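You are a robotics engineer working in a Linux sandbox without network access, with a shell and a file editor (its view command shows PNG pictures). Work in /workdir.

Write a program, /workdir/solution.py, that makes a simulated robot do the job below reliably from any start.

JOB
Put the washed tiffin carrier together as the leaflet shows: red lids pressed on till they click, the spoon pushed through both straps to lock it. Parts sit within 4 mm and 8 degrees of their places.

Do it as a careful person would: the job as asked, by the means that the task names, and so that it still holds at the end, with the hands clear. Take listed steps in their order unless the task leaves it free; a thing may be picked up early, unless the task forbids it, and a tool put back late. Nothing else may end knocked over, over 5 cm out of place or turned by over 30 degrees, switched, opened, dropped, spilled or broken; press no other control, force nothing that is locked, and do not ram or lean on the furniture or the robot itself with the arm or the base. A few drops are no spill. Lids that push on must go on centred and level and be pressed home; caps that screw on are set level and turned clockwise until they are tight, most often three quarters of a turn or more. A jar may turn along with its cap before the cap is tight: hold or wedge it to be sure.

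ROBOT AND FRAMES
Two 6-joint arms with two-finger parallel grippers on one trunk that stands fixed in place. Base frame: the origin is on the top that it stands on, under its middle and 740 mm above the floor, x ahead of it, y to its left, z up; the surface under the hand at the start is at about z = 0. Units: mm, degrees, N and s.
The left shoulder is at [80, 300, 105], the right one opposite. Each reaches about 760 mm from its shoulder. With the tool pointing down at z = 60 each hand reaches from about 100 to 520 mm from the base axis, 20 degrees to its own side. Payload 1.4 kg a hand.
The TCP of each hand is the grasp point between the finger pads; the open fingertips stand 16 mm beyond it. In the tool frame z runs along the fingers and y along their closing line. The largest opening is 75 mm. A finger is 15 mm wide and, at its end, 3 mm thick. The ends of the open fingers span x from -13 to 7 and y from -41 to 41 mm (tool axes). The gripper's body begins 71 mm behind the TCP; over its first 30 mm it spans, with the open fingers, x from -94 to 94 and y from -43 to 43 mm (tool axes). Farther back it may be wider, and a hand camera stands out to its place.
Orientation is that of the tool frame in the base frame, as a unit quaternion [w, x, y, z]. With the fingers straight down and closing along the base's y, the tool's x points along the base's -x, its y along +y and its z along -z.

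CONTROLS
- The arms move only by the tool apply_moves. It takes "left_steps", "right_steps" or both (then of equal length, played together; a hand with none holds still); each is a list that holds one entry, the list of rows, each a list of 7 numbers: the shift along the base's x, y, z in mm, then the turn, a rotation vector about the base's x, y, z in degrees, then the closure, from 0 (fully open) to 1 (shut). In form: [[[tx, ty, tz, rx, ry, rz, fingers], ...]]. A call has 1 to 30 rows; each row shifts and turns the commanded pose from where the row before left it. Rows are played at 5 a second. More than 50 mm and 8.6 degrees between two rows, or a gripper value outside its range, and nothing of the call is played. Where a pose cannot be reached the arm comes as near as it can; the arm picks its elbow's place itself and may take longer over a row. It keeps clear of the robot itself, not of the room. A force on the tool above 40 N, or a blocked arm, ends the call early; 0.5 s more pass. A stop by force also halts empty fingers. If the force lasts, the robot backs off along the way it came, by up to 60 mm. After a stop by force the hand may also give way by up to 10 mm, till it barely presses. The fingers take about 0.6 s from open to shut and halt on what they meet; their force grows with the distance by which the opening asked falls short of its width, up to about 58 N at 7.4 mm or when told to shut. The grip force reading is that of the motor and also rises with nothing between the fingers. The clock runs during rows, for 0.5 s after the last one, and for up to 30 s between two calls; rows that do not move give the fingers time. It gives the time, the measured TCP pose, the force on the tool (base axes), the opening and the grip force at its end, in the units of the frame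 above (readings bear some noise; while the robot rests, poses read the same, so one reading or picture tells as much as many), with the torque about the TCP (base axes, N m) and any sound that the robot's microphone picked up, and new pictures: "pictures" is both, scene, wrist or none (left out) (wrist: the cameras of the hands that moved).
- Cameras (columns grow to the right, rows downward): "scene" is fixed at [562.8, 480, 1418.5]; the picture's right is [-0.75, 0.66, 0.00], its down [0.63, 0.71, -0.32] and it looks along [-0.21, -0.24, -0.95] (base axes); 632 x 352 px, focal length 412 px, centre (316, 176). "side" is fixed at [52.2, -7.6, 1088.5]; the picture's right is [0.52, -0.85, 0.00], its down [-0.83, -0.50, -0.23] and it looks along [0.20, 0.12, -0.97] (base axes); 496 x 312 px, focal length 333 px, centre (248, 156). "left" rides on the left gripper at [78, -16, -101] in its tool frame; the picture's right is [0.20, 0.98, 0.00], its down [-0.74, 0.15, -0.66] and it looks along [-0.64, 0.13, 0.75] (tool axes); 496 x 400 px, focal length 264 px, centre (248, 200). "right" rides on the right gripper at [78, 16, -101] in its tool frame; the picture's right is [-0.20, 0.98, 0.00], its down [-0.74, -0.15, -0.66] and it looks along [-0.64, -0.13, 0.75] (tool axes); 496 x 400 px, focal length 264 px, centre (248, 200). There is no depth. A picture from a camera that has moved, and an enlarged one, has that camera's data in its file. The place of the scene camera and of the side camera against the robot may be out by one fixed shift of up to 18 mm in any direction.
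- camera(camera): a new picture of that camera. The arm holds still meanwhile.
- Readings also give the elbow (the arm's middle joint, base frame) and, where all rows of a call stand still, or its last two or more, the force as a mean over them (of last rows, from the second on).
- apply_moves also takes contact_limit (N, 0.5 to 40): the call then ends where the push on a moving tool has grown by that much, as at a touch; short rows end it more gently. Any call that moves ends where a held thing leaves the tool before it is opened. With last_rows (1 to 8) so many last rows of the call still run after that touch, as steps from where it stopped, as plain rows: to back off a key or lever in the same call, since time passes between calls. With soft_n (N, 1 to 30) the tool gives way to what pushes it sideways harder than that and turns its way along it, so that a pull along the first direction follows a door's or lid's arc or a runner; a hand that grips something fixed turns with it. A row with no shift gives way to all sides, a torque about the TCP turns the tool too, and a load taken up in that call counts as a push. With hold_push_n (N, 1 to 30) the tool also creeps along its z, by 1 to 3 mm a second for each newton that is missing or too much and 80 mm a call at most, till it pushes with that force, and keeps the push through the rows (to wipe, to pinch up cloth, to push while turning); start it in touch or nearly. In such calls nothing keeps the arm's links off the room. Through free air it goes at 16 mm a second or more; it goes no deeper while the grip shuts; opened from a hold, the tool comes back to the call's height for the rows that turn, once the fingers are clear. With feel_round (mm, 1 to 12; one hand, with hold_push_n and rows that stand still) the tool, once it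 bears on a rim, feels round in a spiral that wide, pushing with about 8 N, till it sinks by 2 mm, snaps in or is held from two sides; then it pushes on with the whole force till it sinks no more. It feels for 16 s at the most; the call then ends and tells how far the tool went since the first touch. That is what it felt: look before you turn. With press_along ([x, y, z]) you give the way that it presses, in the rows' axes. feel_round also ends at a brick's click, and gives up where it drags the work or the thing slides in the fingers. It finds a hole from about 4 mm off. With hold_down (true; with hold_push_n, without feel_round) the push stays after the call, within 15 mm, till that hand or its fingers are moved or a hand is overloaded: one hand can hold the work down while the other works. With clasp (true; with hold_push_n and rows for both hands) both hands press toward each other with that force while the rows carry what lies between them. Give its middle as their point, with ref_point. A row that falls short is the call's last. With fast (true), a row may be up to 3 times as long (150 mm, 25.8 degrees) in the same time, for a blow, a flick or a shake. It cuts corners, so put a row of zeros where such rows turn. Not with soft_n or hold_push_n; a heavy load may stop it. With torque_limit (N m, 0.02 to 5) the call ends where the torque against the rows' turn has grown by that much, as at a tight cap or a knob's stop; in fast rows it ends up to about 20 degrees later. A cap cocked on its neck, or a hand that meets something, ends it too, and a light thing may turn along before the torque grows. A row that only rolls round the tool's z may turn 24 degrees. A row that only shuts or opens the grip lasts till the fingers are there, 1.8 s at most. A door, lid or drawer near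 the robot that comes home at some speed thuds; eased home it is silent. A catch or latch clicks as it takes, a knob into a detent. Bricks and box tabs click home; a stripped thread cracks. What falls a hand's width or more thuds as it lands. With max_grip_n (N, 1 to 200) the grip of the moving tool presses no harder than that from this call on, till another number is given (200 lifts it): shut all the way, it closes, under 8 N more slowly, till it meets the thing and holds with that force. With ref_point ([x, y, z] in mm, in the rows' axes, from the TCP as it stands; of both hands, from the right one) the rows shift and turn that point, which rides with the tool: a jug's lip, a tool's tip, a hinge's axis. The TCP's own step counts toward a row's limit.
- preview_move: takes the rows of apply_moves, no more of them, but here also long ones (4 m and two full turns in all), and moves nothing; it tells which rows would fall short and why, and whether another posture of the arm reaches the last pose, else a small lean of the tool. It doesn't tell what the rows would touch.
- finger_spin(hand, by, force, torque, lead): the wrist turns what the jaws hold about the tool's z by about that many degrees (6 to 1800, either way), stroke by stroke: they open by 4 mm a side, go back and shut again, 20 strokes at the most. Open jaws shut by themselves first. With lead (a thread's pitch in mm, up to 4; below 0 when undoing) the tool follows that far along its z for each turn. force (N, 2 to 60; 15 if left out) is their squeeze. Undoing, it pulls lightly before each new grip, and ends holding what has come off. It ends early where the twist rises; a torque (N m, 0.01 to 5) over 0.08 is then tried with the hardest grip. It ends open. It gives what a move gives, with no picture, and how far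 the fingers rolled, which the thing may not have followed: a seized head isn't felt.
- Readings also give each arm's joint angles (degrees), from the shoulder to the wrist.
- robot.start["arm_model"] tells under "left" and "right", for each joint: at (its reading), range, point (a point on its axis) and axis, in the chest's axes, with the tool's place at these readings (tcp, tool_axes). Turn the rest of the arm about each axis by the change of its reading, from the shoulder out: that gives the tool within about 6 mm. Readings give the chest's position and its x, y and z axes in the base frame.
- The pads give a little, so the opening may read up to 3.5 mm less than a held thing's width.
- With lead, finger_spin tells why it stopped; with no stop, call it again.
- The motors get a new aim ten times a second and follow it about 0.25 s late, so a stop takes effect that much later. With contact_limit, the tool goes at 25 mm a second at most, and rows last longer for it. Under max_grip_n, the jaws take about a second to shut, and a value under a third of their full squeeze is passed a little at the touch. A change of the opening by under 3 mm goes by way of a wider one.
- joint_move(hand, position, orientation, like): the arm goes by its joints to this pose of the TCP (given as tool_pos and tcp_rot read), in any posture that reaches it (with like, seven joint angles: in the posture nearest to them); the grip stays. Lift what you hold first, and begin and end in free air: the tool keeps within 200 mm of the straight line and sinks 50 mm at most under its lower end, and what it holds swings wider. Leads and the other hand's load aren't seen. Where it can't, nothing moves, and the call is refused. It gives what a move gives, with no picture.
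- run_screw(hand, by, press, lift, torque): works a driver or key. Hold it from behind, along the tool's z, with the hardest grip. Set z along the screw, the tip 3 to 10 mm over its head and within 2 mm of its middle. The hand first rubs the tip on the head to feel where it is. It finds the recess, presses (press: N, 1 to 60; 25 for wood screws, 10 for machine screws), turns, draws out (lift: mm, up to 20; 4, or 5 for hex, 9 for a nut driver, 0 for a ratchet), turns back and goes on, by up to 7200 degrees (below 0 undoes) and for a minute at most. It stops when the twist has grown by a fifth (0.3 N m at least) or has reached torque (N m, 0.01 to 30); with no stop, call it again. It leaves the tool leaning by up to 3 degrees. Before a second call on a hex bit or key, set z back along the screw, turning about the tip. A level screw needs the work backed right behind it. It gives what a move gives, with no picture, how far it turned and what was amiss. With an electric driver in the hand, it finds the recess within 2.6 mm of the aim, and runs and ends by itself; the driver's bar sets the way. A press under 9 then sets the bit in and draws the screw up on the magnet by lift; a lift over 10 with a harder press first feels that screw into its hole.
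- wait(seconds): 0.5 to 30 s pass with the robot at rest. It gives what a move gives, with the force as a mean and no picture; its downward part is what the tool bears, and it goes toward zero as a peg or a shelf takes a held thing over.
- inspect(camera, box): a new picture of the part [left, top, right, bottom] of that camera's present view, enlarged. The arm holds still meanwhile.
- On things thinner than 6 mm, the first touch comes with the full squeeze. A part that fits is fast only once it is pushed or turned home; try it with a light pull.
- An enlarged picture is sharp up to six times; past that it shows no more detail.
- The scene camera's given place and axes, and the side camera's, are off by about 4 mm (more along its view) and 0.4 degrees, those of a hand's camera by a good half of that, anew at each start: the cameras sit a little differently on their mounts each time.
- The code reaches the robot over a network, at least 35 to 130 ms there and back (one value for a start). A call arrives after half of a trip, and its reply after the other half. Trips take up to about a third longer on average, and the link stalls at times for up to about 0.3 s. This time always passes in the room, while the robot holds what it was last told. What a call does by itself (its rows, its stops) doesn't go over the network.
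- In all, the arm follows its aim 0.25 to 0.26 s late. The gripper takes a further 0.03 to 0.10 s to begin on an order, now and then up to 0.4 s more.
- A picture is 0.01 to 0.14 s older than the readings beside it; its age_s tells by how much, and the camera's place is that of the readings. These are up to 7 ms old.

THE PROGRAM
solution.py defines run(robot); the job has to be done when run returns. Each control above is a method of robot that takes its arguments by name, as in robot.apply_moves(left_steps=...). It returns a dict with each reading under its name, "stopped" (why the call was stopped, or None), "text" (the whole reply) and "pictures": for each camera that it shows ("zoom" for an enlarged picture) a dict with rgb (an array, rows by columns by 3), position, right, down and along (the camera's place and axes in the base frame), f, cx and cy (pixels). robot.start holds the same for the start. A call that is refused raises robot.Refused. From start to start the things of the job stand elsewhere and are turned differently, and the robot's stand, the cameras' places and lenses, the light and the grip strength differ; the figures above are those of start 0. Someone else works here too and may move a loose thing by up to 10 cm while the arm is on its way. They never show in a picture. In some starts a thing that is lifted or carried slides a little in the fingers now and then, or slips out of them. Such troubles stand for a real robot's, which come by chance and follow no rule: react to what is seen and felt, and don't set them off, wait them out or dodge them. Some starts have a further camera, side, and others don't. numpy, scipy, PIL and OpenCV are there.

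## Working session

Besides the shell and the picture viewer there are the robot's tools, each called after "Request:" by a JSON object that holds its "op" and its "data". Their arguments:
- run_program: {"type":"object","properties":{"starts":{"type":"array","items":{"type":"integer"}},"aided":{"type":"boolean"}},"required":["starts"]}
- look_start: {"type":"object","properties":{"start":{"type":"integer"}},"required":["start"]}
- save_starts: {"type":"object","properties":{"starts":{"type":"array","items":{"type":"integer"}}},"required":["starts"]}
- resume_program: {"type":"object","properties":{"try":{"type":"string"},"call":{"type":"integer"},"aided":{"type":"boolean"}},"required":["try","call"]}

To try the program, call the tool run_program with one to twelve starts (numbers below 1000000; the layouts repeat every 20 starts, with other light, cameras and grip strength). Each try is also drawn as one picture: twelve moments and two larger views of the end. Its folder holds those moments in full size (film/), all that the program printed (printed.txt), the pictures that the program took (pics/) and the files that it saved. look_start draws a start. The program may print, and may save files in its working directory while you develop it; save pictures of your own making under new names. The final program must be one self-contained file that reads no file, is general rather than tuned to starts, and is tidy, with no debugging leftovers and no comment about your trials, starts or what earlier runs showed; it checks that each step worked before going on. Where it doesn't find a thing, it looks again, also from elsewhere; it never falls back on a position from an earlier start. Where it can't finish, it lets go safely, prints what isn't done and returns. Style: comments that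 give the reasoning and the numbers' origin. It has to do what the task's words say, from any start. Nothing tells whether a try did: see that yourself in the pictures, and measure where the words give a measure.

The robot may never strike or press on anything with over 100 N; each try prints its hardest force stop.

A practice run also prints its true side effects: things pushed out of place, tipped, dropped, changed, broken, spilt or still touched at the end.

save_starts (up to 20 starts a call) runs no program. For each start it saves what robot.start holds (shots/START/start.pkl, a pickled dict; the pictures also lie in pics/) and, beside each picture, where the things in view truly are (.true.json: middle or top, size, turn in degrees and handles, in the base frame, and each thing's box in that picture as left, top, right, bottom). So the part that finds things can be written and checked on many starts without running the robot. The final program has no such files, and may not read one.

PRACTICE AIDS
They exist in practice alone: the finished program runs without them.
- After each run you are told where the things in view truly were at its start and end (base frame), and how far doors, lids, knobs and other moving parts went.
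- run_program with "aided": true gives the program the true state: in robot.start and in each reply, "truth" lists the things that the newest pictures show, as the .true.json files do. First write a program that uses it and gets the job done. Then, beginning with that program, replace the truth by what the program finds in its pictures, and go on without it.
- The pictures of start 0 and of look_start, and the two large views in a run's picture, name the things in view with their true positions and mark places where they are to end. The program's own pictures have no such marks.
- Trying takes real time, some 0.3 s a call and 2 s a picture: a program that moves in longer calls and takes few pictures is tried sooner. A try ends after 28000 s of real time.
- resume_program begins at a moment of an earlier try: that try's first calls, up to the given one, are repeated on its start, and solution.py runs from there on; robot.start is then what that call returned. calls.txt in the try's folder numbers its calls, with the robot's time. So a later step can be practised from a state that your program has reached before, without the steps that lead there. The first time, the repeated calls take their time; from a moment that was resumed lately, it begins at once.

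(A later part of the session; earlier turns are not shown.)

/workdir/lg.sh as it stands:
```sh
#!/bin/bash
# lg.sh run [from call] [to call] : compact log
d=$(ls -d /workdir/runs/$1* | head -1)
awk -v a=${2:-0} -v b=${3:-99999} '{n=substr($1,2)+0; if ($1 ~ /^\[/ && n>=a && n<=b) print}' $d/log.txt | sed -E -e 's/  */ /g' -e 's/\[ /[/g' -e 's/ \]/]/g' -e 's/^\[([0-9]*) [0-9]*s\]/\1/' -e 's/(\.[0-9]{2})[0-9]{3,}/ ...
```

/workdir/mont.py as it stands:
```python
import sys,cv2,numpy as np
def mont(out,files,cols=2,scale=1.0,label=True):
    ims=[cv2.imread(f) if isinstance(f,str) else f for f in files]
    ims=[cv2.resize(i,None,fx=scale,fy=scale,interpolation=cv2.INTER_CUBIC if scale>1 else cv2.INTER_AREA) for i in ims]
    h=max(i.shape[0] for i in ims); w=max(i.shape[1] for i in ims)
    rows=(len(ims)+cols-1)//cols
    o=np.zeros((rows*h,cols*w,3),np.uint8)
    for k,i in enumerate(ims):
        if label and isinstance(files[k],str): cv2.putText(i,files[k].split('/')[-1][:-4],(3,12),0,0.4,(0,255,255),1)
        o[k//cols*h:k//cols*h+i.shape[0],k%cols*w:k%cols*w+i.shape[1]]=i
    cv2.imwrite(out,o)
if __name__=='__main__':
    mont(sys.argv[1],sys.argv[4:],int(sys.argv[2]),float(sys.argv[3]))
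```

```bash
cd /workdir; wc -l src/*.py; cat src/h_handling.py | sed -n 1,330p
```

```text
   161 src/a_geometry.py
   217 src/b_shapes0.py
   217 src/b_shapes1.py
   231 src/c_vision.py
   114 src/d_kinds.py
    72 src/d_overview.py
   199 src/d_planning0.py
   171 src/d_tracking.py
    87 src/e_arm.py
   296 src/f_cell.py
   220 src/g_finding.py
   618 src/h_handling.py
   156 src/i_job.py
    10 src/j_run.py
    93 src/z_debug.py
  2862 total

# ======================================================================================
# Picking parts up and setting them down
# ======================================================================================

HOVER = 60.0  # from this far above a part, the hand's camera sees all of it
SPARE, LET_GO = 14.0, 6.0  # the opening beyond a part's width, to take it and to leave it
GUARD = 25.0  # N; ends a move at a touch, and is more than the joints' friction shows
BORNE = 6.0  # N; with this much more force a part is known to rest on something
# How far a part may have shifted unseen: in its own axes, in the stack or as it was let go ...
JOSTLED, BRUSHED = variances(0.4, 0.4, 0, 0, 0, 0.4), variances(4, 4, 0, 0, 0, 4)
ASKEW = variances(4, 4, 4, 7, 7, 7)
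# ... and in the tool's axes, as the pads closed on it or as it slid between them.
PINCHED, SLID = variances(1.5, 1.5, 0.5, 1, 1.5, 3), variances(4, 0.5, 4, 1.5, 7, 3)
CREPT = variances(0.1, 0, 0.1, 0, 0.2, 0)


def levelled(frame):
    return upright(*frame[:3, 3], yaw_of(frame))


def in_hand(play, part):
    """A play that is given in the tool's axes, in those of the held part."""
    return passed_down(part.local) @ play @ passed_down(part.local).T


def shortfall(eases, enough):
    """By how much each ease is less than enough, or than the best one where none is enough."""
    return np.maximum(np.clip(eases.max(), -20, enough) - eases, 0)


def spaced(start, end, stride):
    """From start to end in equal steps no longer than the stride, without the start."""
    return np.linspace(start, end, int(np.ceil(abs(end - start) / stride)) + 1)[1:]


class Seat:
    """The place of a part: at `offset` in the axes of `base`, and turned by `yaw` against `guide`.

    The part comes in from `rise` away. At the distances in `gates` it enters something tight,
    with `room` to either side; up to the first of them it keeps `swerve` aside. It is let go
    `early` before its place, or pressed till it clicks. A way in is a turn of the part and a
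    lean that it may start with, where the arm's reach ends.
    """

    axis = UP  # against the way in, in the part's axes
    leans = (0,)
    tips = np.zeros((1, 3))  # the points of the part that have to pass a gate
    focus = None  # the spot that the free hand's camera has to watch, if any
    attempts, depth = 10, 4.5  # how often it is tried at each gate, and how far beyond that
    play = ASKEW  # how far off its place the part is looked for, once it is let go

    def __init__(self, kind, base, offset, gates, room, rise=HOVER, guide=None, yaw=0.0, early=0.0, swerve=0.0):
        self.kind, self.base, self.offset, self.guide, self.yaw = kind, base, offset, guide or base, yaw
        self.gates, self.room, self.rise, self.early, self.swerve = gates, room, rise, early, swerve
        self.clicks = kind is POT_LID
        self.ways = list(itertools.product(self.turns(), self.leans))
        self.choice, self.ease = 0, 0.0  # the chosen way
        self.part, self.hold, self.rated_hold = None, None, None  # the part, and its pose in the tool's axes
        self.drag = 2.0  # N; what the joints' friction shows as while the part goes in freely
        self.slack = 0.5 if room > 1.5 or self.clicks else 0.3  # degrees by which the wrist may be off

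    def turns(self):
        return self.kind.turns

    @property
    def way(self):
        return self.ways[self.choice]

    @property
    def pose(self):
        return upright(*carry(levelled(self.base.pose), self.offset), yaw_of(self.guide.pose) + self.yaw)

    @property
    def back(self):
        return (self.pose @ self.way[0])[:3, :3] @ self.axis

    def on_way(self, way, distance):
        """The part's pose at a distance along a way, in the seat's axes."""
        turn, lean = way
        before = distance - self.gates[0]
        lean *= np.interp(before, (6, self.rise - self.gates[0]), (0, 1))
        return shifted(turn @ pose(turn=(0, lean, 0)), (0, self.swerve * (before > 4), distance))

    def all_ways(self):
        """The part's poses along each way, and what each way costs."""
        distances = np.linspace(self.early, self.rise, max(3, int(self.rise / 20) + 1))
        poses = self.pose @ np.array([[self.on_way(way, distance) for distance in distances] for way in self.ways])
        return poses, np.array([abs(lean) / 5 for _, lean in self.ways])

    def tool(self, distance, aside=np.eye(4)):
        """The tool's pose that has the held part this far from its place."""
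        return self.pose @ self.on_way(self.way, distance) @ aside @ inverse(self.hold)

    def point(self, distance):
        """The point of the held part that matters most there, in the tool's axes."""
        return self.hold[:3, 3]

    def next_trial(self, failures):
        """If a part catches again and again, the pictures are a little off: it feels round in a spiral.

        The arm's own scatter of 0.6 mm does most of that where there is little room.
        """
        angle, radius = np.radians(137.5 * failures), 0.8 * (self.room - 0.35) * np.sqrt(failures - 1)
        return pose(radius * np.array([np.cos(angle), np.sin(angle)]) @ np.linalg.svd([self.axis])[2][1:])

    def shows_slips(self, own_camera):
        """Whether a picture can be trusted if it has the part elsewhere in the hand than believed.

        Down in its tin, a pot's rim is easily taken for the tin's.
        """
        return self.kind is not POT or self.misfit()[0] > 30

    def left_to_watcher(self):
        """The doubt about the held part that only the free hand's camera can remove."""
        return np.zeros((6, 6))

    def is_snagged(self):
        return False

    def off(self):
        """The part's pose in the axes that it has in its place."""
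        home = inverse(levelled(self.base.pose)) @ self.pose @ self.on_way(self.way, 0)
        return inverse(self.base.pose @ home) @ self.part.pose

    def misfit(self):
        """How far the part is from its place: along the way in, aside of it, in lean and in turn."""
        off = self.off()
        turn = abs(wrapped(yaw_of(off), self.kind.period)) if self.kind.period else 0.0
        return (carry(off, self.tips) @ self.axis).max(), norm(np.cross(off[:3, 3], self.axis)), lean_of(off), turn

    def is_filled(self):
        """Within the job's 4 mm and 8 degrees, less what the pictures may be off by."""
        along, aside, lean, turn = self.misfit()
        return abs(along) < 2.5 and aside < max(3.3, self.room) and lean < 4 and turn < 6


class Tier(Seat):
    """The place of a tin or of the top lid, which comes down between the straps with 5 mm to either side."""

    def tool(self, distance, aside=np.eye(4)):
        """It keeps to their middle at first, since the tier below may sit 3 mm off that."""
        middle = (self.guide.place - self.pose[:3, 3]) * (1, 1, 0)
        return shifted(super().tool(distance, aside), middle * np.interp(distance, (10, 25), (0, 1)))

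    def is_snagged(self):
        """On a strap's top it tips in the fingers, and a prong on the wrong side of a strap holds it aside."""
        along, aside, lean, turn = self.misfit()
        return along < self.rise - 6 and max(lean, turn, aside * (along < 10)) > 5


class Grooves(Seat):
    """A divider's place. Once it is well into its grooves it is let go, and slides home by itself."""

    # An end that stays on top is hardly felt, as the divider turns in the fingers; only a deep try shows it.
    leans, attempts, depth = (0, -10, 10), 16, 6.0
    play = variances(2, 1, 5, 1, 6, 1)  # the grooves keep it upright, but an end may have stayed up

    @property
    def tips(self):
        return self.kind.shape.bounds * (1, 0, 0)

    @property
    def focus(self):
        return self.pose[:3, 3] + DIVIDER_HEIGHT * UP


class Windows(Seat):
    """The spoon's place. It comes in level from either side, and may start a little rolled."""

    axis, leans, play = np.array([1.0, 0, 0]), (0, -7, 7), None
    HOME = 12.3  # as in the leaflet: the tip stands out by 20 mm, and the bowl stops just short of the strap

    @property
    def focus(self):
        return carry(self.pose @ self.way[0], (35, 0, 0))

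    def turns(self):
        return FRAME.turns

    def on_way(self, way, distance):
        """It goes through the middle of the windows, and in the end lies on their sills."""
        turn, roll = way
        lift = (WINDOW_HIGH - WINDOW_LOW - SHAFT) / 2 * (distance > 0)
        return turn @ pose((self.HOME + distance, 0, lift), (roll * distance / self.rise, 0, 0))

    def point(self, distance):
        """The tip; once that is through the first window, midway between the two."""
        return carry(self.hold, (SPOON_TIP + max(self.gates[0] - distance, 0) / 2, 0, 0))

    def shows_slips(self, own_camera):
        """Too little of the shiny shaft shows from the side, or between the straps; and there they guide it."""
        return own_camera and self.misfit()[0] > self.gates[0] - 10

    def left_to_watcher(self):
        """The holding hand's camera looks along the spoon. How far in it is shows once the watcher sees the bowl."""
        return variances(2 * (14 < self.misfit()[0] < 85), 0, 0, 0, 0, 0)

    def next_trial(self, failures):
        """The tip feels round, while the shaft stays put where it will pass the first window."""
        tip, span = super().next_trial(failures)[:3, 3], STRAP_IN + STRAP_OUT
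        pivot = pose((SPOON_TIP + span, 0, 0))
        return pivot @ pose(turn=np.degrees(np.cross(tip, self.axis) / span)) @ inverse(pivot)


class Handling(Finding):
    """The cell with its ways to take and leave parts."""

    watcher = None  # the free arm, while its camera looks on

    # ---- rating grips

    def rate(self, arm, ways, grips, opening, without=()):
        """For each way of a part and each grip, the ease with which an arm follows."""
        tools = ways[:, None] @ grips[:, None]
        return self.reach(arm, opening, without, alone=True).ease(tools.reshape(-1, *tools.shape[2:])).reshape(tools.shape[:2])

    def rate_pick(self, arm, part, at=None):
        """Ease for each turn and grip.

        The fingertips may come close to the floor, so they are rated a little higher. But as they
        shut they mustn't catch anything else, such as a tray's rim or a tin's wall.
        """
        kind = part.kind
        turned = levelled(part.pose if at is None else at) @ kind.turns
        ways = np.stack([shifted(turned, height * UP) for height in np.linspace(5, HOVER, 3)], axis=1)
        swept = [corner + (0, side * y, 0) for corner in FINGER_END for side in BOTH
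                 for y in np.arange(kind.thinnest / 2, (kind.width + SPARE) / 2 + 4, 2)]
        swept = carry((turned[:, None] @ kind.grips).reshape(-1, 4, 4), swept)
        caught = Obstacles(self.solids([part])).clearance(swept, np.zeros(swept.shape[1])) < 0.8
        return self.rate(arm, ways, kind.grips, kind.width + SPARE, [part]) - 10 * caught.reshape(len(turned), -1)

    def rate_seat(self, arm, seat, grips, without=()):
        """Ease for each way and grip."""
        ways, costs = seat.all_ways()
        return self.rate(arm, ways, grips, seat.kind.width + LET_GO, without) - costs[:, None]

    # ---- checking

    def shows(self, arm, part):
        return self.in_view(self.lenses[arm.name], arm.camera, part) > IN_VIEW

    def look(self, arm, part, play, loose=None):
        return self.see(self.photograph(arm, part), arm.camera, part, play, loose)

    def look_at_stack(self, arm, picture, base, play, but=None):
        """Update what a picture shows of a stack's top, and of a part in it. Tells if any of that was seen.

        What shows most is asked first whether the stack has shifted. The frame is asked last, since
        any upright lines pass for its straps.
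        """
        footing, seen = base.footing, False
        tops = sorted((part for part in self.parts if part.kind.radius and part.rides_on(footing) and part is not but),
                      key=lambda part: -part.place[2])[:3]
        shares = {part: self.in_view(picture, arm.camera, part) for part in (*tops, *base.lineage[:2], footing)}
        for part in sorted(shares, key=lambda part: (part is footing, -shares[part] * len(part.shape.points))):
            play = None if seen and part is footing else play
            if shares[part] > IN_VIEW / 2 and self.see(picture, arm.camera, part, play, footing, SEEN - 0.1 * seen):
                seen, play = True, None if part.kind.period else play
        return seen

    def look_over(self, arm, top, near):
        """Make sure where a part or a stack stands. A tilted hand's camera doesn't see what is right below it."""
        looked = False
        for looker, posture in ((arm, near), (self.other(arm), REST)):
            self.rest(self.other(looker))
            for view in self.views_of(looker, top, posture)[:9:4]:
                self.travel(looker, view)
                if self.look_at_stack(looker, self.photograph(looker, *top.lineage), top, PUSHED):
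                    return self.rest(self.other(arm))
                looked = True
        if looked:
            raise Lost(top.footing)

    def look_at_held(self, picture, looker, part, slips=True):
        """The grip's width tells that the part is there, so a poorer fit will do."""
        return self.see(picture, looker.camera, part, in_hand(SLID, part) if slips else None, enough=SEEN - 0.1)

    def look_at_seat(self, arm, seat):
        """Update the part and what it goes onto. Seen in one picture, the two share that camera's errors."""
        part, stack = seat.part, [] if seat.base is self.room else [seat.base]
        seen = expected = False
        self.belief.loosen(part, in_hand(CREPT, part))
        for looker in filter(None, (arm, self.watcher)):
            picture = self.photograph(looker, part, *stack, settled=looker is not arm, focus=seat.focus)
            if stack and looker is self.watcher:
                self.look_at_stack(looker, picture, seat.base, BRUSHED)
                self.belief.loosen(part, seat.left_to_watcher())
            if self.in_view(picture, looker.camera, part) > IN_VIEW / 2:
                seen |= bool(self.look_at_held(picture, looker, part, seat.shows_slips(looker is arm)))
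                expected |= self.shows(looker, part)
            if stack and looker is arm:
                self.look_at_stack(looker, picture, seat.base, BRUSHED)
        if stack and expected and not seen:  # onto the table it can also be set by feel
            raise Trouble(f"the {part.kind.name} isn't seen in the hand")
        if seat.is_snagged():
            raise Trouble(f"the {part.kind.name} has caught on a strap")
        self.follow_hold(arm, seat)

    def watch_post(self, arm, seat):
        """The posture from which the free hand's camera best sees the held part's side as it goes in, if there is one."""
        watcher, present = self.other(arm), arm.joints
        views = self.viewpoints(watcher, seat.focus, (200, 250, 320, 400), (10, 25, 40, 50, 60), askance=True)
        for distance in (seat.rise, *seat.gates, seat.early):
            arm.links.set_joints(arm.joints_to(seat.tool(distance)))
            views = views[self.reach_on_the_way(watcher).clearance(views) > ROOMY]
        worths = np.zeros(len(views))
        for distance in (seat.gates[0], seat.early):
            arm.links.set_joints(arm.joints_to(seat.tool(distance)))
            shares, eyes = self.sights(watcher, seat.part, views)
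            worths += shares * np.abs(unit(eyes)[:, 1]) - norm(eyes) / 2000
        arm.links.set_joints(present)
        say("watch", len(views), worths.max(initial=-9))
        return views[np.argmax(worths)] if worths.max(initial=0) > 0.12 else None

    # ---- taking

    def withdraw(self, arm, height):
        """Rise straight up, as far toward this height above the present place as the arm reaches."""
        here = arm.tool.pose
        heights = np.arange(0, height + 5, 5.0)
        within = joint_room(arm.joints_to(np.array([shifted(here, h * UP) for h in heights]))) > 1
        for step in spaced(0, heights[max(np.argmin(np.append(within, False)) - 1, 0)], 35):
            ended = self.glide(arm, shifted(here, step * UP))
            if ended:
                raise Trouble(f"the {arm.name} hand was stopped as it rose: {ended}")

    def back_out(self, arm, seat):
        """Draw the held part out of its seat by the way that it came."""
        for distance in spaced(min(seat.misfit()[0], seat.rise), seat.rise, 18):
```

```bash
cd /workdir; cat src/h_handling.py | sed -n 330,620p
```

```text
        for distance in spaced(min(seat.misfit()[0], seat.rise), seat.rise, 18):
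            self.glide(arm, seat.tool(distance), seat.point(distance))

    def pick(self, arm, part, grip):
        """Take a part; `grip` is the tool's pose in the part's axes."""
        def tool(height=0.0):
            return pose(carry(part.pose, grip[:3, 3]) + height * UP, (levelled(part.pose) @ grip)[:3, :3])

        self.rest(self.other(arm))
        if self.sights(arm, part, [arm.joints_to(tool(HOVER))])[0][0] < IN_VIEW:
            self.look_over(arm, part, arm.joints_to(tool(HOVER)))
        self.travel(arm, arm.joints_to(tool(HOVER)))
        self.set_opening(arm, part.kind.width + SPARE)
        # Just above the part the fingers can't touch it yet, whatever the first look got wrong.
        above = min(part.kind.height - carry(grip, FINGER_END)[:, 2].min() + 8, HOVER - 10)
        for height, lower, tolerance in ((HOVER, above, 2.5), (above, 3, 1.0)):
            if not self.look(arm, part, PUSHED) and self.shows(arm, part):
                raise Lost(part)
            self.settle(arm, tool(height), tolerance)
            if any(self.glide(arm, tool(step), contact_limit=GUARD) for step in spaced(height, lower, 15)):
                raise Trouble(f"the fingers met something on their way to the {part.kind.name}")
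        self.settle(arm, tool(), 1.0, tries=3)
        self.set_opening(arm, 0)
        # The pads give, so a thick part reads narrower than it is, unless something else is pinched with it.
        if not part.kind.fills(arm.width) or arm.width > max(part.kind.width, 6.5):
            arm.shunned.append(arm.joints)
            raise Trouble(f"the fingers closed to {arm.width:.1f} mm on the {part.kind.name}")
        self.leave_fixtures(part)
        seat = part.seat if part.parent else None
        self.belief.hand_over(part, arm.tool)
        self.belief.loosen(part, in_hand(PINCHED, part))
        # The pads centre the part between them, and a flat part also lies flat on them.
        self.belief.assume(arm.tool, part, grip, np.diag([0, 1 / 0.4 ** 2, 0, *np.array([1, 0, 1]) * part.kind.flat / 0.7 ** 2]))
        arm.held = part
        if seat:
            seat.hold = part.local
            self.back_out(arm, seat)
        else:
            self.withdraw(arm, HOVER)

    # ---- setting down

    def creep(self, arm, seat, start, end, aside):
        """Move the held part on in short steps. Tells if something bore it or stood in its way."""
        back, sag = seat.back, arm.sag
        for distance in spaced(start, end, 1.2 if seat.room < 1 else 2.2):
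            goal, point = seat.tool(distance, aside), seat.point(distance)
            ended, lag = self.glide(arm, goal, point, seat.slack), -arm.miss(goal, point)[0] @ back
            # Far from the fingers, little force is enough to turn the soft wrist; then only the lag tells.
            if ended or lag > (1 if arm.force @ back > seat.drag + BORNE else 3.2):
                arm.sag = sag
                return True
        return False

    def press(self, arm):
        """Push straight down, by aiming ever deeper, till there is a click or far more force than one takes."""
        for _ in range(8):
            deeper = joints_for(arm.side, shifted(tool_pose(arm.side, arm.aim), -1.5 * UP))
            if arm.force[2] > (12 if "snap" in self.heard else 24) or self.play(arm, [deeper]):
                break
        return "snap" in self.heard

    def enter(self, arm, seat, gate):
        """Bring the held part from just before a gate through it; after the last one, to its place.

        Returns how far it then is from its place.
        """
        home, watched, aside = gate < 10, seat.focus is not None, np.eye(4)
        for attempt in range(seat.attempts):
            self.look_at_seat(arm, seat)
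            self.settle(arm, seat.tool(gate + 3, aside), max(seat.room / 2, 0.5), seat.point(gate + 3), seat.slack)
            self.heard = ""
            borne = self.creep(arm, seat, gate + 3, -4 if home else gate - seat.depth, aside)
            if seat.base is self.room or not (borne or home or watched):
                return gate - seat.depth
            for part in seat.base.lineage:
                self.belief.loosen(part, JOSTLED)
            if seat.clicks:
                if self.press(arm):
                    return 0.0
            else:
                self.look_at_seat(arm, seat)
                along, _, lean, _ = seat.misfit()
                say("   enter", gate, attempt, borne, np.array(seat.misfit()), step_between(np.eye(4), seat.off()))
                if along < (1.6 if home else gate - seat.depth + 2.5) and (watched or lean < 2.5):
                    return along
            aside = seat.next_trial(attempt + 1)
            self.glide(arm, seat.tool(gate + 3), seat.point(gate + 3))
        raise Trouble(f"the {seat.kind.name} doesn't go into its place")

    def advance(self, arm, seat, start, end):
        """Bring the held part on along its way, where nothing should hold it up."""
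        for distance in spaced(start, end, 25 if end > seat.gates[0] else 18):
            if self.glide(arm, seat.tool(distance), seat.point(distance), seat.slack, contact_limit=GUARD):
                raise Trouble(f"the {seat.kind.name} met something on its way in")
            if distance > seat.gates[0]:
                seat.drag = np.clip(arm.force @ seat.back, seat.drag, 10)
            if seat.focus is not None and distance < seat.gates[0]:
                # The stack tips at less force than the arm can feel, so it is watched instead.
                self.look_at_seat(arm, seat)
                if seat.misfit()[0] > distance + 5:
                    raise Trouble(f"the {seat.kind.name} sticks on its way in")

    def bring_in(self, arm, seat):
        """Take the held part through all gates. If that fails, back out by the same way."""
        distance = seat.rise
        try:
            self.look_at_seat(arm, seat)
            self.settle(arm, seat.tool(distance), 2.0, seat.point(distance))
            for gate in seat.gates:
                self.advance(arm, seat, distance, gate + (5 if seat.swerve else 3))
                distance = self.enter(arm, seat, gate)
            if seat.gates[-1] >= 10:
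                self.advance(arm, seat, distance, seat.early)
                self.settle(arm, seat.tool(seat.early), 1.2, seat.point(seat.early), tries=3)
        except Trouble:
            if arm.held:
                self.back_out(arm, seat)
            raise

    def let_go(self, arm, seat):
        """Leave the held part where it is."""
        part, arm.sag = arm.held, np.zeros(6)
        self.play(arm, [arm.joints])  # it neither presses nor carries now, or the hand would jump as it opens
        arm.held, part.seat = None, seat
        self.belief.hand_over(part, None if seat.base is self.room else seat.base)
        if part.kind.flat and seat.base is self.room:
            # On its edge, a divider rights itself from a lean of up to 6 degrees. The fingers keep it within
            # that: barely open, they slide down almost to the table and wait there till it stands still.
            self.set_opening(arm, part.kind.width + 1.6)
            depth = carry(arm.tool.pose, FINGER_END)[:, 2].min() - seat.pose[2, 3] - 4
            self.glide(arm, shifted(arm.tool.pose, -depth * UP))
            self.pause()
            self.set_opening(arm, 30)
        else:
            self.set_opening(arm, max(arm.width, part.kind.width) + LET_GO)
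        self.settle_part(seat)

    def place(self, arm, seat):
        """Bring the held part to its place, leave it there and check it."""
        part = seat.part = arm.held
        seen = self.look_at_held(self.photograph(arm, part), arm, part)
        if not seen and self.shows(arm, part) and seat.base is not self.room:
            raise Trouble(f"the {part.kind.name} isn't seen in the hand")
        self.rest(self.other(arm))
        self.choose_way(arm, seat)
        if seat.base is not self.room:
            self.look_over(arm, seat.base, arm.joints_to(seat.tool(seat.rise)))
            self.choose_way(arm, seat)
        self.travel(arm, arm.joints_to(seat.tool(seat.rise)))
        post, self.watcher = None if seat.focus is None else self.watch_post(arm, seat), None
        if post is not None:
            self.watcher = self.other(arm)
            self.travel(self.watcher, post)
        self.bring_in(arm, seat)
        self.let_go(arm, seat)
        self.rest(self.other(arm))
        self.withdraw(arm, HOVER)
        if not seat.clicks:
            self.check_seat(arm, seat)

    def choose_way(self, arm, seat):
        eases = self.rate_seat(arm, seat, inverse(seat.part.local)[None])[:, 0]
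        if not np.isfinite(eases.max()):
            raise Trouble(f"the {seat.kind.name} sits badly in the hand")
        seat.choice, seat.ease = np.argmax(eases), eases.max()
        seat.hold = seat.rated_hold = seat.part.local
        say("   way", int(np.argmax(eases)), seat.way[1], eases.max())

    def follow_hold(self, arm, seat):
        """The hand makes up for a part that has slid in it, as long as it then stays clear of things."""
        hold = seat.part.local
        if norm(step_between(inverse(seat.rated_hold), inverse(hold)).reshape(2, 3)).max() > 3:
            say("   slid", step_between(inverse(seat.rated_hold), inverse(hold)))
            if self.rate_seat(arm, seat, inverse(hold)[None])[seat.choice, 0] < min(seat.ease, 2) - 2:
                raise Trouble(f"the {seat.kind.name} has slid too far in the hand")
            seat.rated_hold = hold
        seat.hold = hold

    def settle_part(self, seat):
        """A part that is let go sinks onto its seat, somewhere within the room that it has there."""
        part, home = seat.part, seat.pose @ seat.on_way(seat.way, 0)
        if part.parent is not None:
            home = inverse(levelled(part.parent.pose)) @ home
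        self.belief.reset(part, part.parent, home, seat.room / 2, seat.room / 2, 0.4, 0.3, 0.3, 1.0)

    def check_seat(self, arm, seat):
        part = seat.part
        seen = self.shows(arm, part) and self.look(arm, part, seat.play)
        for view in () if seen else self.views_of(arm, part, arm.joints)[:9:4]:
            self.travel(arm, view)
            picture = self.photograph(arm, *part.lineage)
            if part.parent is not None:
                self.look_at_stack(arm, picture, part.parent, BRUSHED, but=part)
            if self.see(picture, arm.camera, part, seat.play):
                seen = True
                break
        say("   after", bool(seen), np.array(seat.misfit()))
        if not seen:
            raise Lost(part)
        if seat.base is not self.room and not seat.is_filled():
            raise Trouble(f"the {part.kind.name} doesn't sit right")

    # ---- choosing

    def stands(self, part):
        """Poses at which a part may be left for a while, with room round them and near both arms; the best first."""
        kind = part.kind
        others = Shape(*self.stand, Placed(self.room.shape.solids[0], self.room.pose),
                       *[other.solid for other in self.parts if not other.rides_on(part)])
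        spots = np.array([(x, y, 0.0) for x in range(130, 520, 20) for y in range(-260, 261, 20)])
        if kind is SPOON:
            # The fingers have to reach below its bowl, so its neck is laid across a tray's rim.
            places = np.array([levelled(tray.pose) @ upright(*point[:2], TRAY_RIM + SHAFT / 2, 90 * tangent[0] + yaw)
                               for tray in self.trays for point, tangent in zip(tray.shape.points[3::5], tray.shape.tangents[3::5])
                               for yaw in (-40, 0, 40, 140, 180, 220)]) @ pose((-SPOON_NECK, 0, 0))
            outlines = carry(places, kind.plan[::8])
            gaps = np.array([others.distance(outline).min() for outline in outlines])
            gaps[self.floor_at(outlines[:, norm(kind.plan[::8] - (SPOON_NECK, 0, 0)) > 30])[1].min(axis=1) < 8] = 0
            rests = [other.pose for other in self.parts if other.kind is RESTS and other.parent is None]
            places, gaps = np.array([*rests, *places]), np.append([70] * len(rests), gaps)
        else:
            spots[:, 2], from_rim = self.floor_at(spots)
            gaps = np.minimum(others.distance(spots + 4 * UP), others.distance(spots + 25 * UP)) - kind.radius - 6
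            gaps[from_rim < kind.radius + 6] = 0
            yaws = range(0, kind.period, 30) if kind.period else [0]
            places, gaps = np.array([upright(*spot, yaw) for spot in spots for yaw in yaws]), np.repeat(gaps, len(yaws))
        worths = np.minimum(gaps, 70) - norm(places[:, :2, 3] - (280, 0)) / 6
        return places[[k for k in np.argsort(-worths, kind="stable") if gaps[k] > 12]]

    def table_seat(self, kind, place):
        in_room = inverse(self.room.pose) @ place
        return Seat(kind, self.room, in_room[:3, 3], (3,), 4.0, yaw=yaw_of(in_room))

    def rate_picks(self, part, at=None):
        """Ease for each arm, turn and grip."""
        return np.array([self.rate_pick(arm, part, at) for arm in self.arms])

    def move_aside(self, part, lack_at, to_beat=np.inf):
        """Stand a part at a better place, if there is one; `lack_at` tells how much a place leaves to be wished."""
        kind, picks, best = part.kind, self.rate_picks(part), (to_beat,)
        lacks = shortfall(picks.max(axis=1) - kind.costs, AMPLE / 2)
        for count, place in enumerate(self.stands(part)[:150] if np.isfinite(lacks.min()) else ()):
            lack = lack_at(place)
            if lack < best[0]:
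                totals = lack + lacks + np.maximum(AMPLE / 2 - self.rate_picks(part, place).max(axis=1), 0)
                if totals.min() < best[0]:
                    best = (totals.min(), *np.unravel_index(np.argmin(totals + kind.costs / 10), totals.shape), place)
            if len(best) > 1 and best[0] < 0.5 + count / 12:  # the longer the search, the less it asks
                break
        if len(best) == 1:
            return False
        _, hand, grip, place = best
        say("move", kind.name, self.arms[hand].name, best[0], place[:3, 3], yaw_of(place), count)
        self.pick(self.arms[hand], part, kind.turns[np.argmax(picks[hand, :, grip])] @ kind.grips[grip])
        self.place(self.arms[hand], self.table_seat(kind, place))
        return True

    def fetch(self, seat, parts):
        """Take one of these parts with a hand and a grip that can also bring it to the seat.

        Where no hand can do both well, the part is first stood where one can.
        """
        def lack_at(place):
            return (lacks + np.maximum(AMPLE / 2 - self.rate_picks(part, place).max(axis=1), 0)).min()

        kind = seat.kind
        for moves in range(3):
            eases = np.array([self.rate_seat(arm, seat, kind.grips, parts if len(parts) == 1 else ()).max(axis=0) - kind.costs
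                              for arm in self.arms])
            if not np.isfinite(eases.max()):
                raise Trouble(f"no hand can bring the {kind.name} to its place")
            lacks, choices = shortfall(eases, AMPLE / 2 if seat.room > 1 else AMPLE), []
            for part in parts:
                picks = self.rate_picks(part)
                totals = lacks + shortfall(picks.max(axis=1), AMPLE / 2)
                worths = (2 * eases + picks.max(axis=1)) / 20 - totals
                hand, grip = np.unravel_index(np.argmax(worths), worths.shape)
                choices.append((worths[hand, grip], picks.max(), totals[hand, grip], part, self.arms[hand],
                                kind.turns[np.argmax(picks[hand, :, grip])] @ kind.grips[grip]))
            *_, lack, part, arm, grip = max(choices, key=lambda choice: choice[:2])
            say("fetch", kind.name, arm.name, "lack", lack, "seat", eases.max(axis=1), part.place, "tilt", 180 - lean_of(grip), grip[:3, 3])
            if lack > 2 and (not moves or lack == np.inf) and self.move_aside(part, lack_at, lack - 1.5):
                continue
            if lack < np.inf:
                self.pick(arm, part, grip)
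                return arm
            break
        raise Trouble(f"no hand gets a good hold on the {kind.name}") if part.confirmed else Lost(part)
```

```bash
cd /workdir; grep -n "PUT\|PICK\|PLACE\|enter\|slid \|after\|watch\|TROUBLE" runs/032_start73/log.txt | tail -40 | cut -c1-200; ls runs/032_start73 | head -80 | tr '\n' ' '; ls runs/032_start73/film
```

```text
830:[805 1006s] PLACE left pot
854:[825 1029s]    enter 3 0 True [0.47 1.25 0.87 0.  ] [ 1.11 -0.58  0.47 -0.12 -0.87 -0.27]
858:[831 1036s]    after True [0.1  0.66 0.47 0.  ]
859:[831 1036s] PUT pot cpu 93 MB 253
862:[831 1036s] PICK right pot
875:[848 1059s] PLACE right pot
892:[870 1084s]    after True [0.15 1.95 0.09 0.  ]
894:[870 1084s] PICK left pot
908:[888 1111s] PLACE left pot
942:[911 1133s]    enter 3 0 True [-0.95  1.96  1.66  0.  ] [ 1.92 -0.37 -0.95  0.2  -1.65 -0.06]
946:[917 1140s]    after True [0.18 1.04 0.1  0.  ]
947:[917 1140s] PUT red lid cpu 99 MB 253
949:[917 1140s] PICK left red lid
962:[933 1160s] PLACE left red lid
998:[965 1195s] PUT red lid cpu 102 MB 253
1001:[965 1195s] PICK right red lid
1012:[980 1216s] PLACE right red lid
1029:[1001 1241s] PICK left red lid
1041:[1017 1266s] PLACE left red lid
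1077:[1050 1302s] PUT knobbed lid cpu 105 MB 253
1079:[1050 1302s] PICK left knobbed lid
1092:[1066 1321s] PLACE left knobbed lid
1129:[1098 1350s]    enter 6 0 True [-1.6   1.89  0.45  0.  ] [-0.97 -1.63 -1.6   0.44 -0.07 -0.23]
1133:[1104 1357s]    after True [-0.29  1.31  0.13  0.  ]
1134:[1104 1357s] PUT handle cpu 109 MB 253
1136:[1104 1357s] PICK right handle
1155:[1127 1384s] PLACE right handle
1185:[1158 1416s]    enter 3 0 True [0.18 1.63 0.47 0.24] [ 0.84 -1.4   0.18 -0.37 -0.29 -0.24]
1189:[1164 1422s]    after True [-0.07  0.49  0.25  0.11]
1190:[1164 1422s] PUT spoon cpu 113 MB 253
1193:[1164 1422s] PICK right spoon
1210:[1184 1445s] PLACE right spoon
1227:[1206 1467s]    after True [-0.11  0.87  0.03  0.1 ]
1229:[1206 1467s] PICK right spoon
1242:[1222 1483s] PLACE right spoon
1249:[1228 1494s] watch 39 1.3044720443240636
1284:[1248 1514s]    enter 156.2 0 False [151.94   2.23   0.29   0.12] [151.94   0.87   2.05  -0.17  -0.23  -0.12]
1365:[1283 1549s]    slid [-6.92  0.14  4.26  0.62 -2.8  -0.45]
1384:[1296 1559s]    enter 22.900000000000002 0 False [18.89  0.76  0.03  0.24] [18.89 -0.17  0.74  0.03  0.01  0.24]
1409:[1313 1584s]    after True [-1.07  0.43  0.14  1.82]
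calls.txt film film.png log.txt pics printed.txt sees.pkl solution.py state_0037.pkl state_0053.pkl state_0109.pkl state_0125.pkl state_0151.pkl state_0170.pkl state_0192.pkl state_0210.pkl state_0236.pkl state_0253.pkl state_0285.pkl state_0303.pkl state_0335.pkl state_0353.pkl state_0400.pkl state_0423.pkl state_0449.pkl state_0466.pkl state_0508.pkl state_0526.pkl state_0552.pkl state_0568.pkl state_0628.pkl state_0644.pkl state_0679.pkl state_0696.pkl state_0747.pkl state_0765.pkl state_0786.pkl state_0805.pkl state_0831.pkl state_0848.pkl state_0870.pkl state_0888.pkl state_0917.pkl state_0933.pkl state_0965.pkl state_0980.pkl state_1001.pkl state_1017.pkl state_1050.pkl state_1066.pkl state_1104.pkl state_1127.pkl state_1164.pkl state_1184.pkl state_1206.pkl state_1222.pkl 00_0s.png
01_62s.png
02_103s.png
03_164s.png
04_261s.png
05_362s.png
06_559s.png
07_736s.png
08_905s.png
09_1115s.png
10_1302s.png
11_1589s.png
```

```bash
cd /workdir; W=130 ./lg.sh 032_start73 1248 1296 | grep -v "see.*\(knobbed\|frame\|handle\)" | cut -c1-150
```

```text
1248 see 1248 spoon: OK 0.86/8/101 [-0.4 0.2 -0.8 -0.2 -0.3 -0.] sd [0.6 0.8 0.4]
1248 enter 156.2 0 False [151.94 2.23 0.29 0.12] [151.94 0.87 2.05 -0.17 -0.23 -0.12]
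1249 glide r z=169.9 miss [-0.6 -1.1 -0.8] 0.3 F [-5. -3. -3.] 
1251 see 1251 spoon: OK 0.83/0/172 [0.1 -0. 0.1 0. 0.1 -0.] sd [0.4 0.1 0.4]
1252 see 1252 spoon: OK 0.79/6/119 [0.3 0.1 -0.2 -0. -0.5 0.] sd [0.6 0.6 0.3]
1253 glide r z=169.9 miss [0.7 -0.4 -0.5] 0.1 F [-4. -4. -3.] 
1255 see 1255 spoon: OK 0.78/1/168 [-0. 0. 0.2 0. 0.1 -0.] sd [0.4 0.1 0.4]
1256 see 1256 spoon: OK 0.81/10/132 [0.1 0.2 -0.4 -0. -0.6 0.] sd [0.5 0.5 0.3]
1257 glide r z=169.9 miss [-0.4 -0.2 0.1] 0.1 F [-3. -2. -2.] 
1259 see 1259 spoon: OK 0.79/1/156 [0. 0.1 0.2 0. 0.1 -0.] sd [0.4 0.1 0.4]
1260 see 1260 spoon: OK 0.83/5/148 [-0. 0.1 -0.3 -0. -0.4 0.] sd [0.5 0.4 0.3]
1261 glide r z=169.9 miss [1.1 -0.7 -0.9] 0.3 F [-5. -3. -4.] 
1263 see 1263 spoon: OK 0.79/0/145 [0. 0. 0.1 0. 0. 0.] sd [0.4 0.1 0.4]
1264 see 1264 spoon: OK 0.82/3/166 [0.2 0. -0. -0. -0.2 0.] sd [0.5 0.4 0.3]
1265 glide r z=169.9 miss [1.5 0.3 -0.7] 0.2 F [-5. -4. -4.] 
1267 see 1267 spoon: OK 0.69/3/145 [-0.1 0.1 0.6 0. 0.4 -0.] sd [0.3 0.1 0.4]
1268 see 1268 spoon: OK 0.81/10/185 [1.3 -0. -0.6 0. -0.5 0.] sd [2.1 0.3 0.3]
1269 glide r z=169.9 miss [-0.6 -0.2 -0.4] 0.1 F [-6. -4. -4.] 
1271 see 1271 spoon: OK 0.55/2/143 [-0.6 0. 0.3 0. 0.1 0.] sd [0.7 0.1 0.4]
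1272 see 1272 spoon: OK 0.82/5/182 [2.4 0.1 -0.4 0. -0.4 0.] sd [2.1 0.3 0.3]
1273 glide r z=169.9 miss [0.8 0.1 0.7] 0.2 F [-5. -5. -5.] 
1275 see 1275 spoon: NO 0.46/5/152 [-1.2 -0.1 0.2 -0. -0.1 -0.] sd [0.7 0.1 0.4]
1276 see 1276 spoon: OK 0.78/3/194 [-2.2 0. -0.1 0.1 -0.3 0.] sd [2.1 0.3 0.4]
1277 glide r z=169.9 miss [-0.8 -1.3 -0.5] 0.2 F [-5. -6. -4.] 
1279 see 1279 spoon: NO 0.50/0/145 [-0.1 -0. 0. -0. -0. -0.] sd [0.8 0.1 0.4]
1280 see 1280 spoon: OK 0.83/5/190 [2.9 0.1 -0.2 0. -0.4 0.] sd [2.1 0.3 0.4]
1282 see 1282 spoon: NO 0.47/7/146 [-1.2 -0.1 0.5 0. 0.1 -0.] sd [0.6 0.1 0.4]
1283 see 1283 spoon: OK 0.84/9/189 [6. -0. -0. 0. 0.1 -0.] sd [2.1 0.2 0.3]
1283 slid [-6.92 0.14 4.26 0.62 -2.8 -0.45]
1284 glide r z=169.9 miss [0.4 1.6 0.7] 0.3 F [-5. -5. -5.] 
1285 glide r z=169.9 miss [-0.6 1. -0.3] 0.3 F [-5. -5. -6.] 
1286 glide r z=169.9 miss [-1.3 -0.2 -0.] 0.2 F [-5. -5. -4.] 
1287 glide r z=169.9 miss [-1.1 -0.2 -0.2] 0.2 F [1. -0. 1.] 
1288 glide r z=169.9 miss [-1.1 -0.2 -0.1] 0.2 F [1. 0. 2.] 
1289 glide r z=169.9 miss [-1.1 -0.2 -0.1] 0.2 F [1. 0. -0.] 
1290 glide r z=169.9 miss [0.2 -0.2 -0.6] 0.2 F [-6. -5. -4.] 
1291 glide r z=169.9 miss [0.5 -0.3 -0.6] 0.4 F [-2. -3. -1.] 
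1292 glide r z=169.9 miss [0.1 0.6 -0.3] 0.1 F [-4. -5. -3.] 
1293 glide r z=169.9 miss [0.7 0.2 0.8] 0.3 F [2. 0. 2.] 
1295 see 1295 spoon: NO 0.36/2/136 [-0.6 0. 0.2 -0. 0. -0.] sd [0.6 0.1 0.3]
1296 see 1296 spoon: OK 0.76/5/190 [-0.3 -0.1 0.5 0.1 -0.2 0.1] sd [2.1 0.5 0.4]
1296 enter 22.90 0 False [18.89 0.76 0.03 0.24] [18.89 -0.17 0.74 0.03 0.01 0.24]
```

View /workdir/runs/032_start73/film.png

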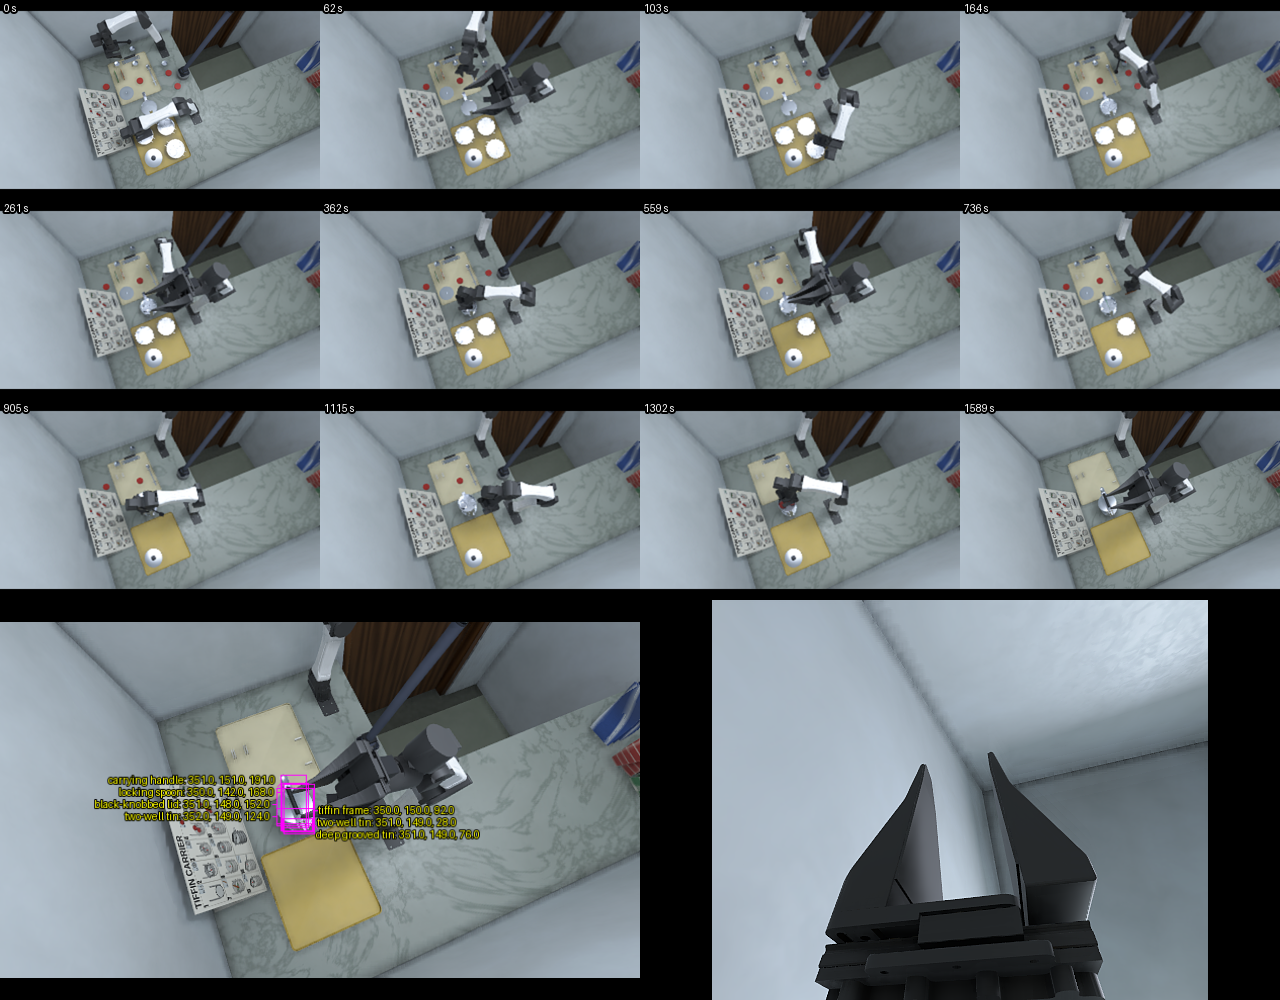

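```bash
cd /workdir; cat vs.py; S=1.3 C=3 python3 vs.py 032_start73 1276 1280 1283 1296 1304 1313
```

```text
# vs.py run n1 n2 ... : draw the logged fits (green matched, red unmatched; blue = guess when no fit) -> tmp/a.png
import sys,glob,pickle,cv2,numpy as np,os
from mont import mont
d=glob.glob(f'/workdir/runs/{sys.argv[1]}*')[0]; f=open(d+'/sees.pkl','rb'); R=[]
while True:
    try: R.append(pickle.load(f))
    except EOFError: break
files=[p for p in sorted(glob.glob(d+'/pics/*.png'),key=lambda p:int(os.path.basename(p).split('_')[0])) if not os.path.basename(p).startswith('000')]
s=float(os.environ.get('S',1.5)); ims=[]
for n in map(int,sys.argv[2:]):
    rs=[r for r in R if r['n']==n]
    if not rs: continue
    im=cv2.resize(cv2.imread(files[rs[0]['pic']-1]),None,fx=s,fy=s,interpolation=cv2.INTER_CUBIC)
    for r in rs if not os.environ.get('RAW') else ():
        if r['pixels'] is not None:
            for p,m in zip(r['pixels'],r['matched']): cv2.circle(im,tuple((((p+.5)*s-.5)*16).round().astype(int).tolist()),9,(0,255,0) if m>.5 else (0,0,255),-1,cv2.LINE_AA,4)
        if not r['ok']:
            for p in r['guessed']: cv2.circle(im,tuple((((p+.5)*s-.5)*16).round().astype(int).tolist()),9,(255,128,0),-1,cv2.LINE_AA,4)
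    cv2.putText(im,str(n),(3,14),0,.5,(0,255,255)); ims.append(im)
if os.path.exists('/workdir/tmp/a.png'): os.remove('/workdir/tmp/a.png')
mont('/workdir/tmp/a.png',ims,min(int(os.environ.get('C',2)),len(ims)))
```

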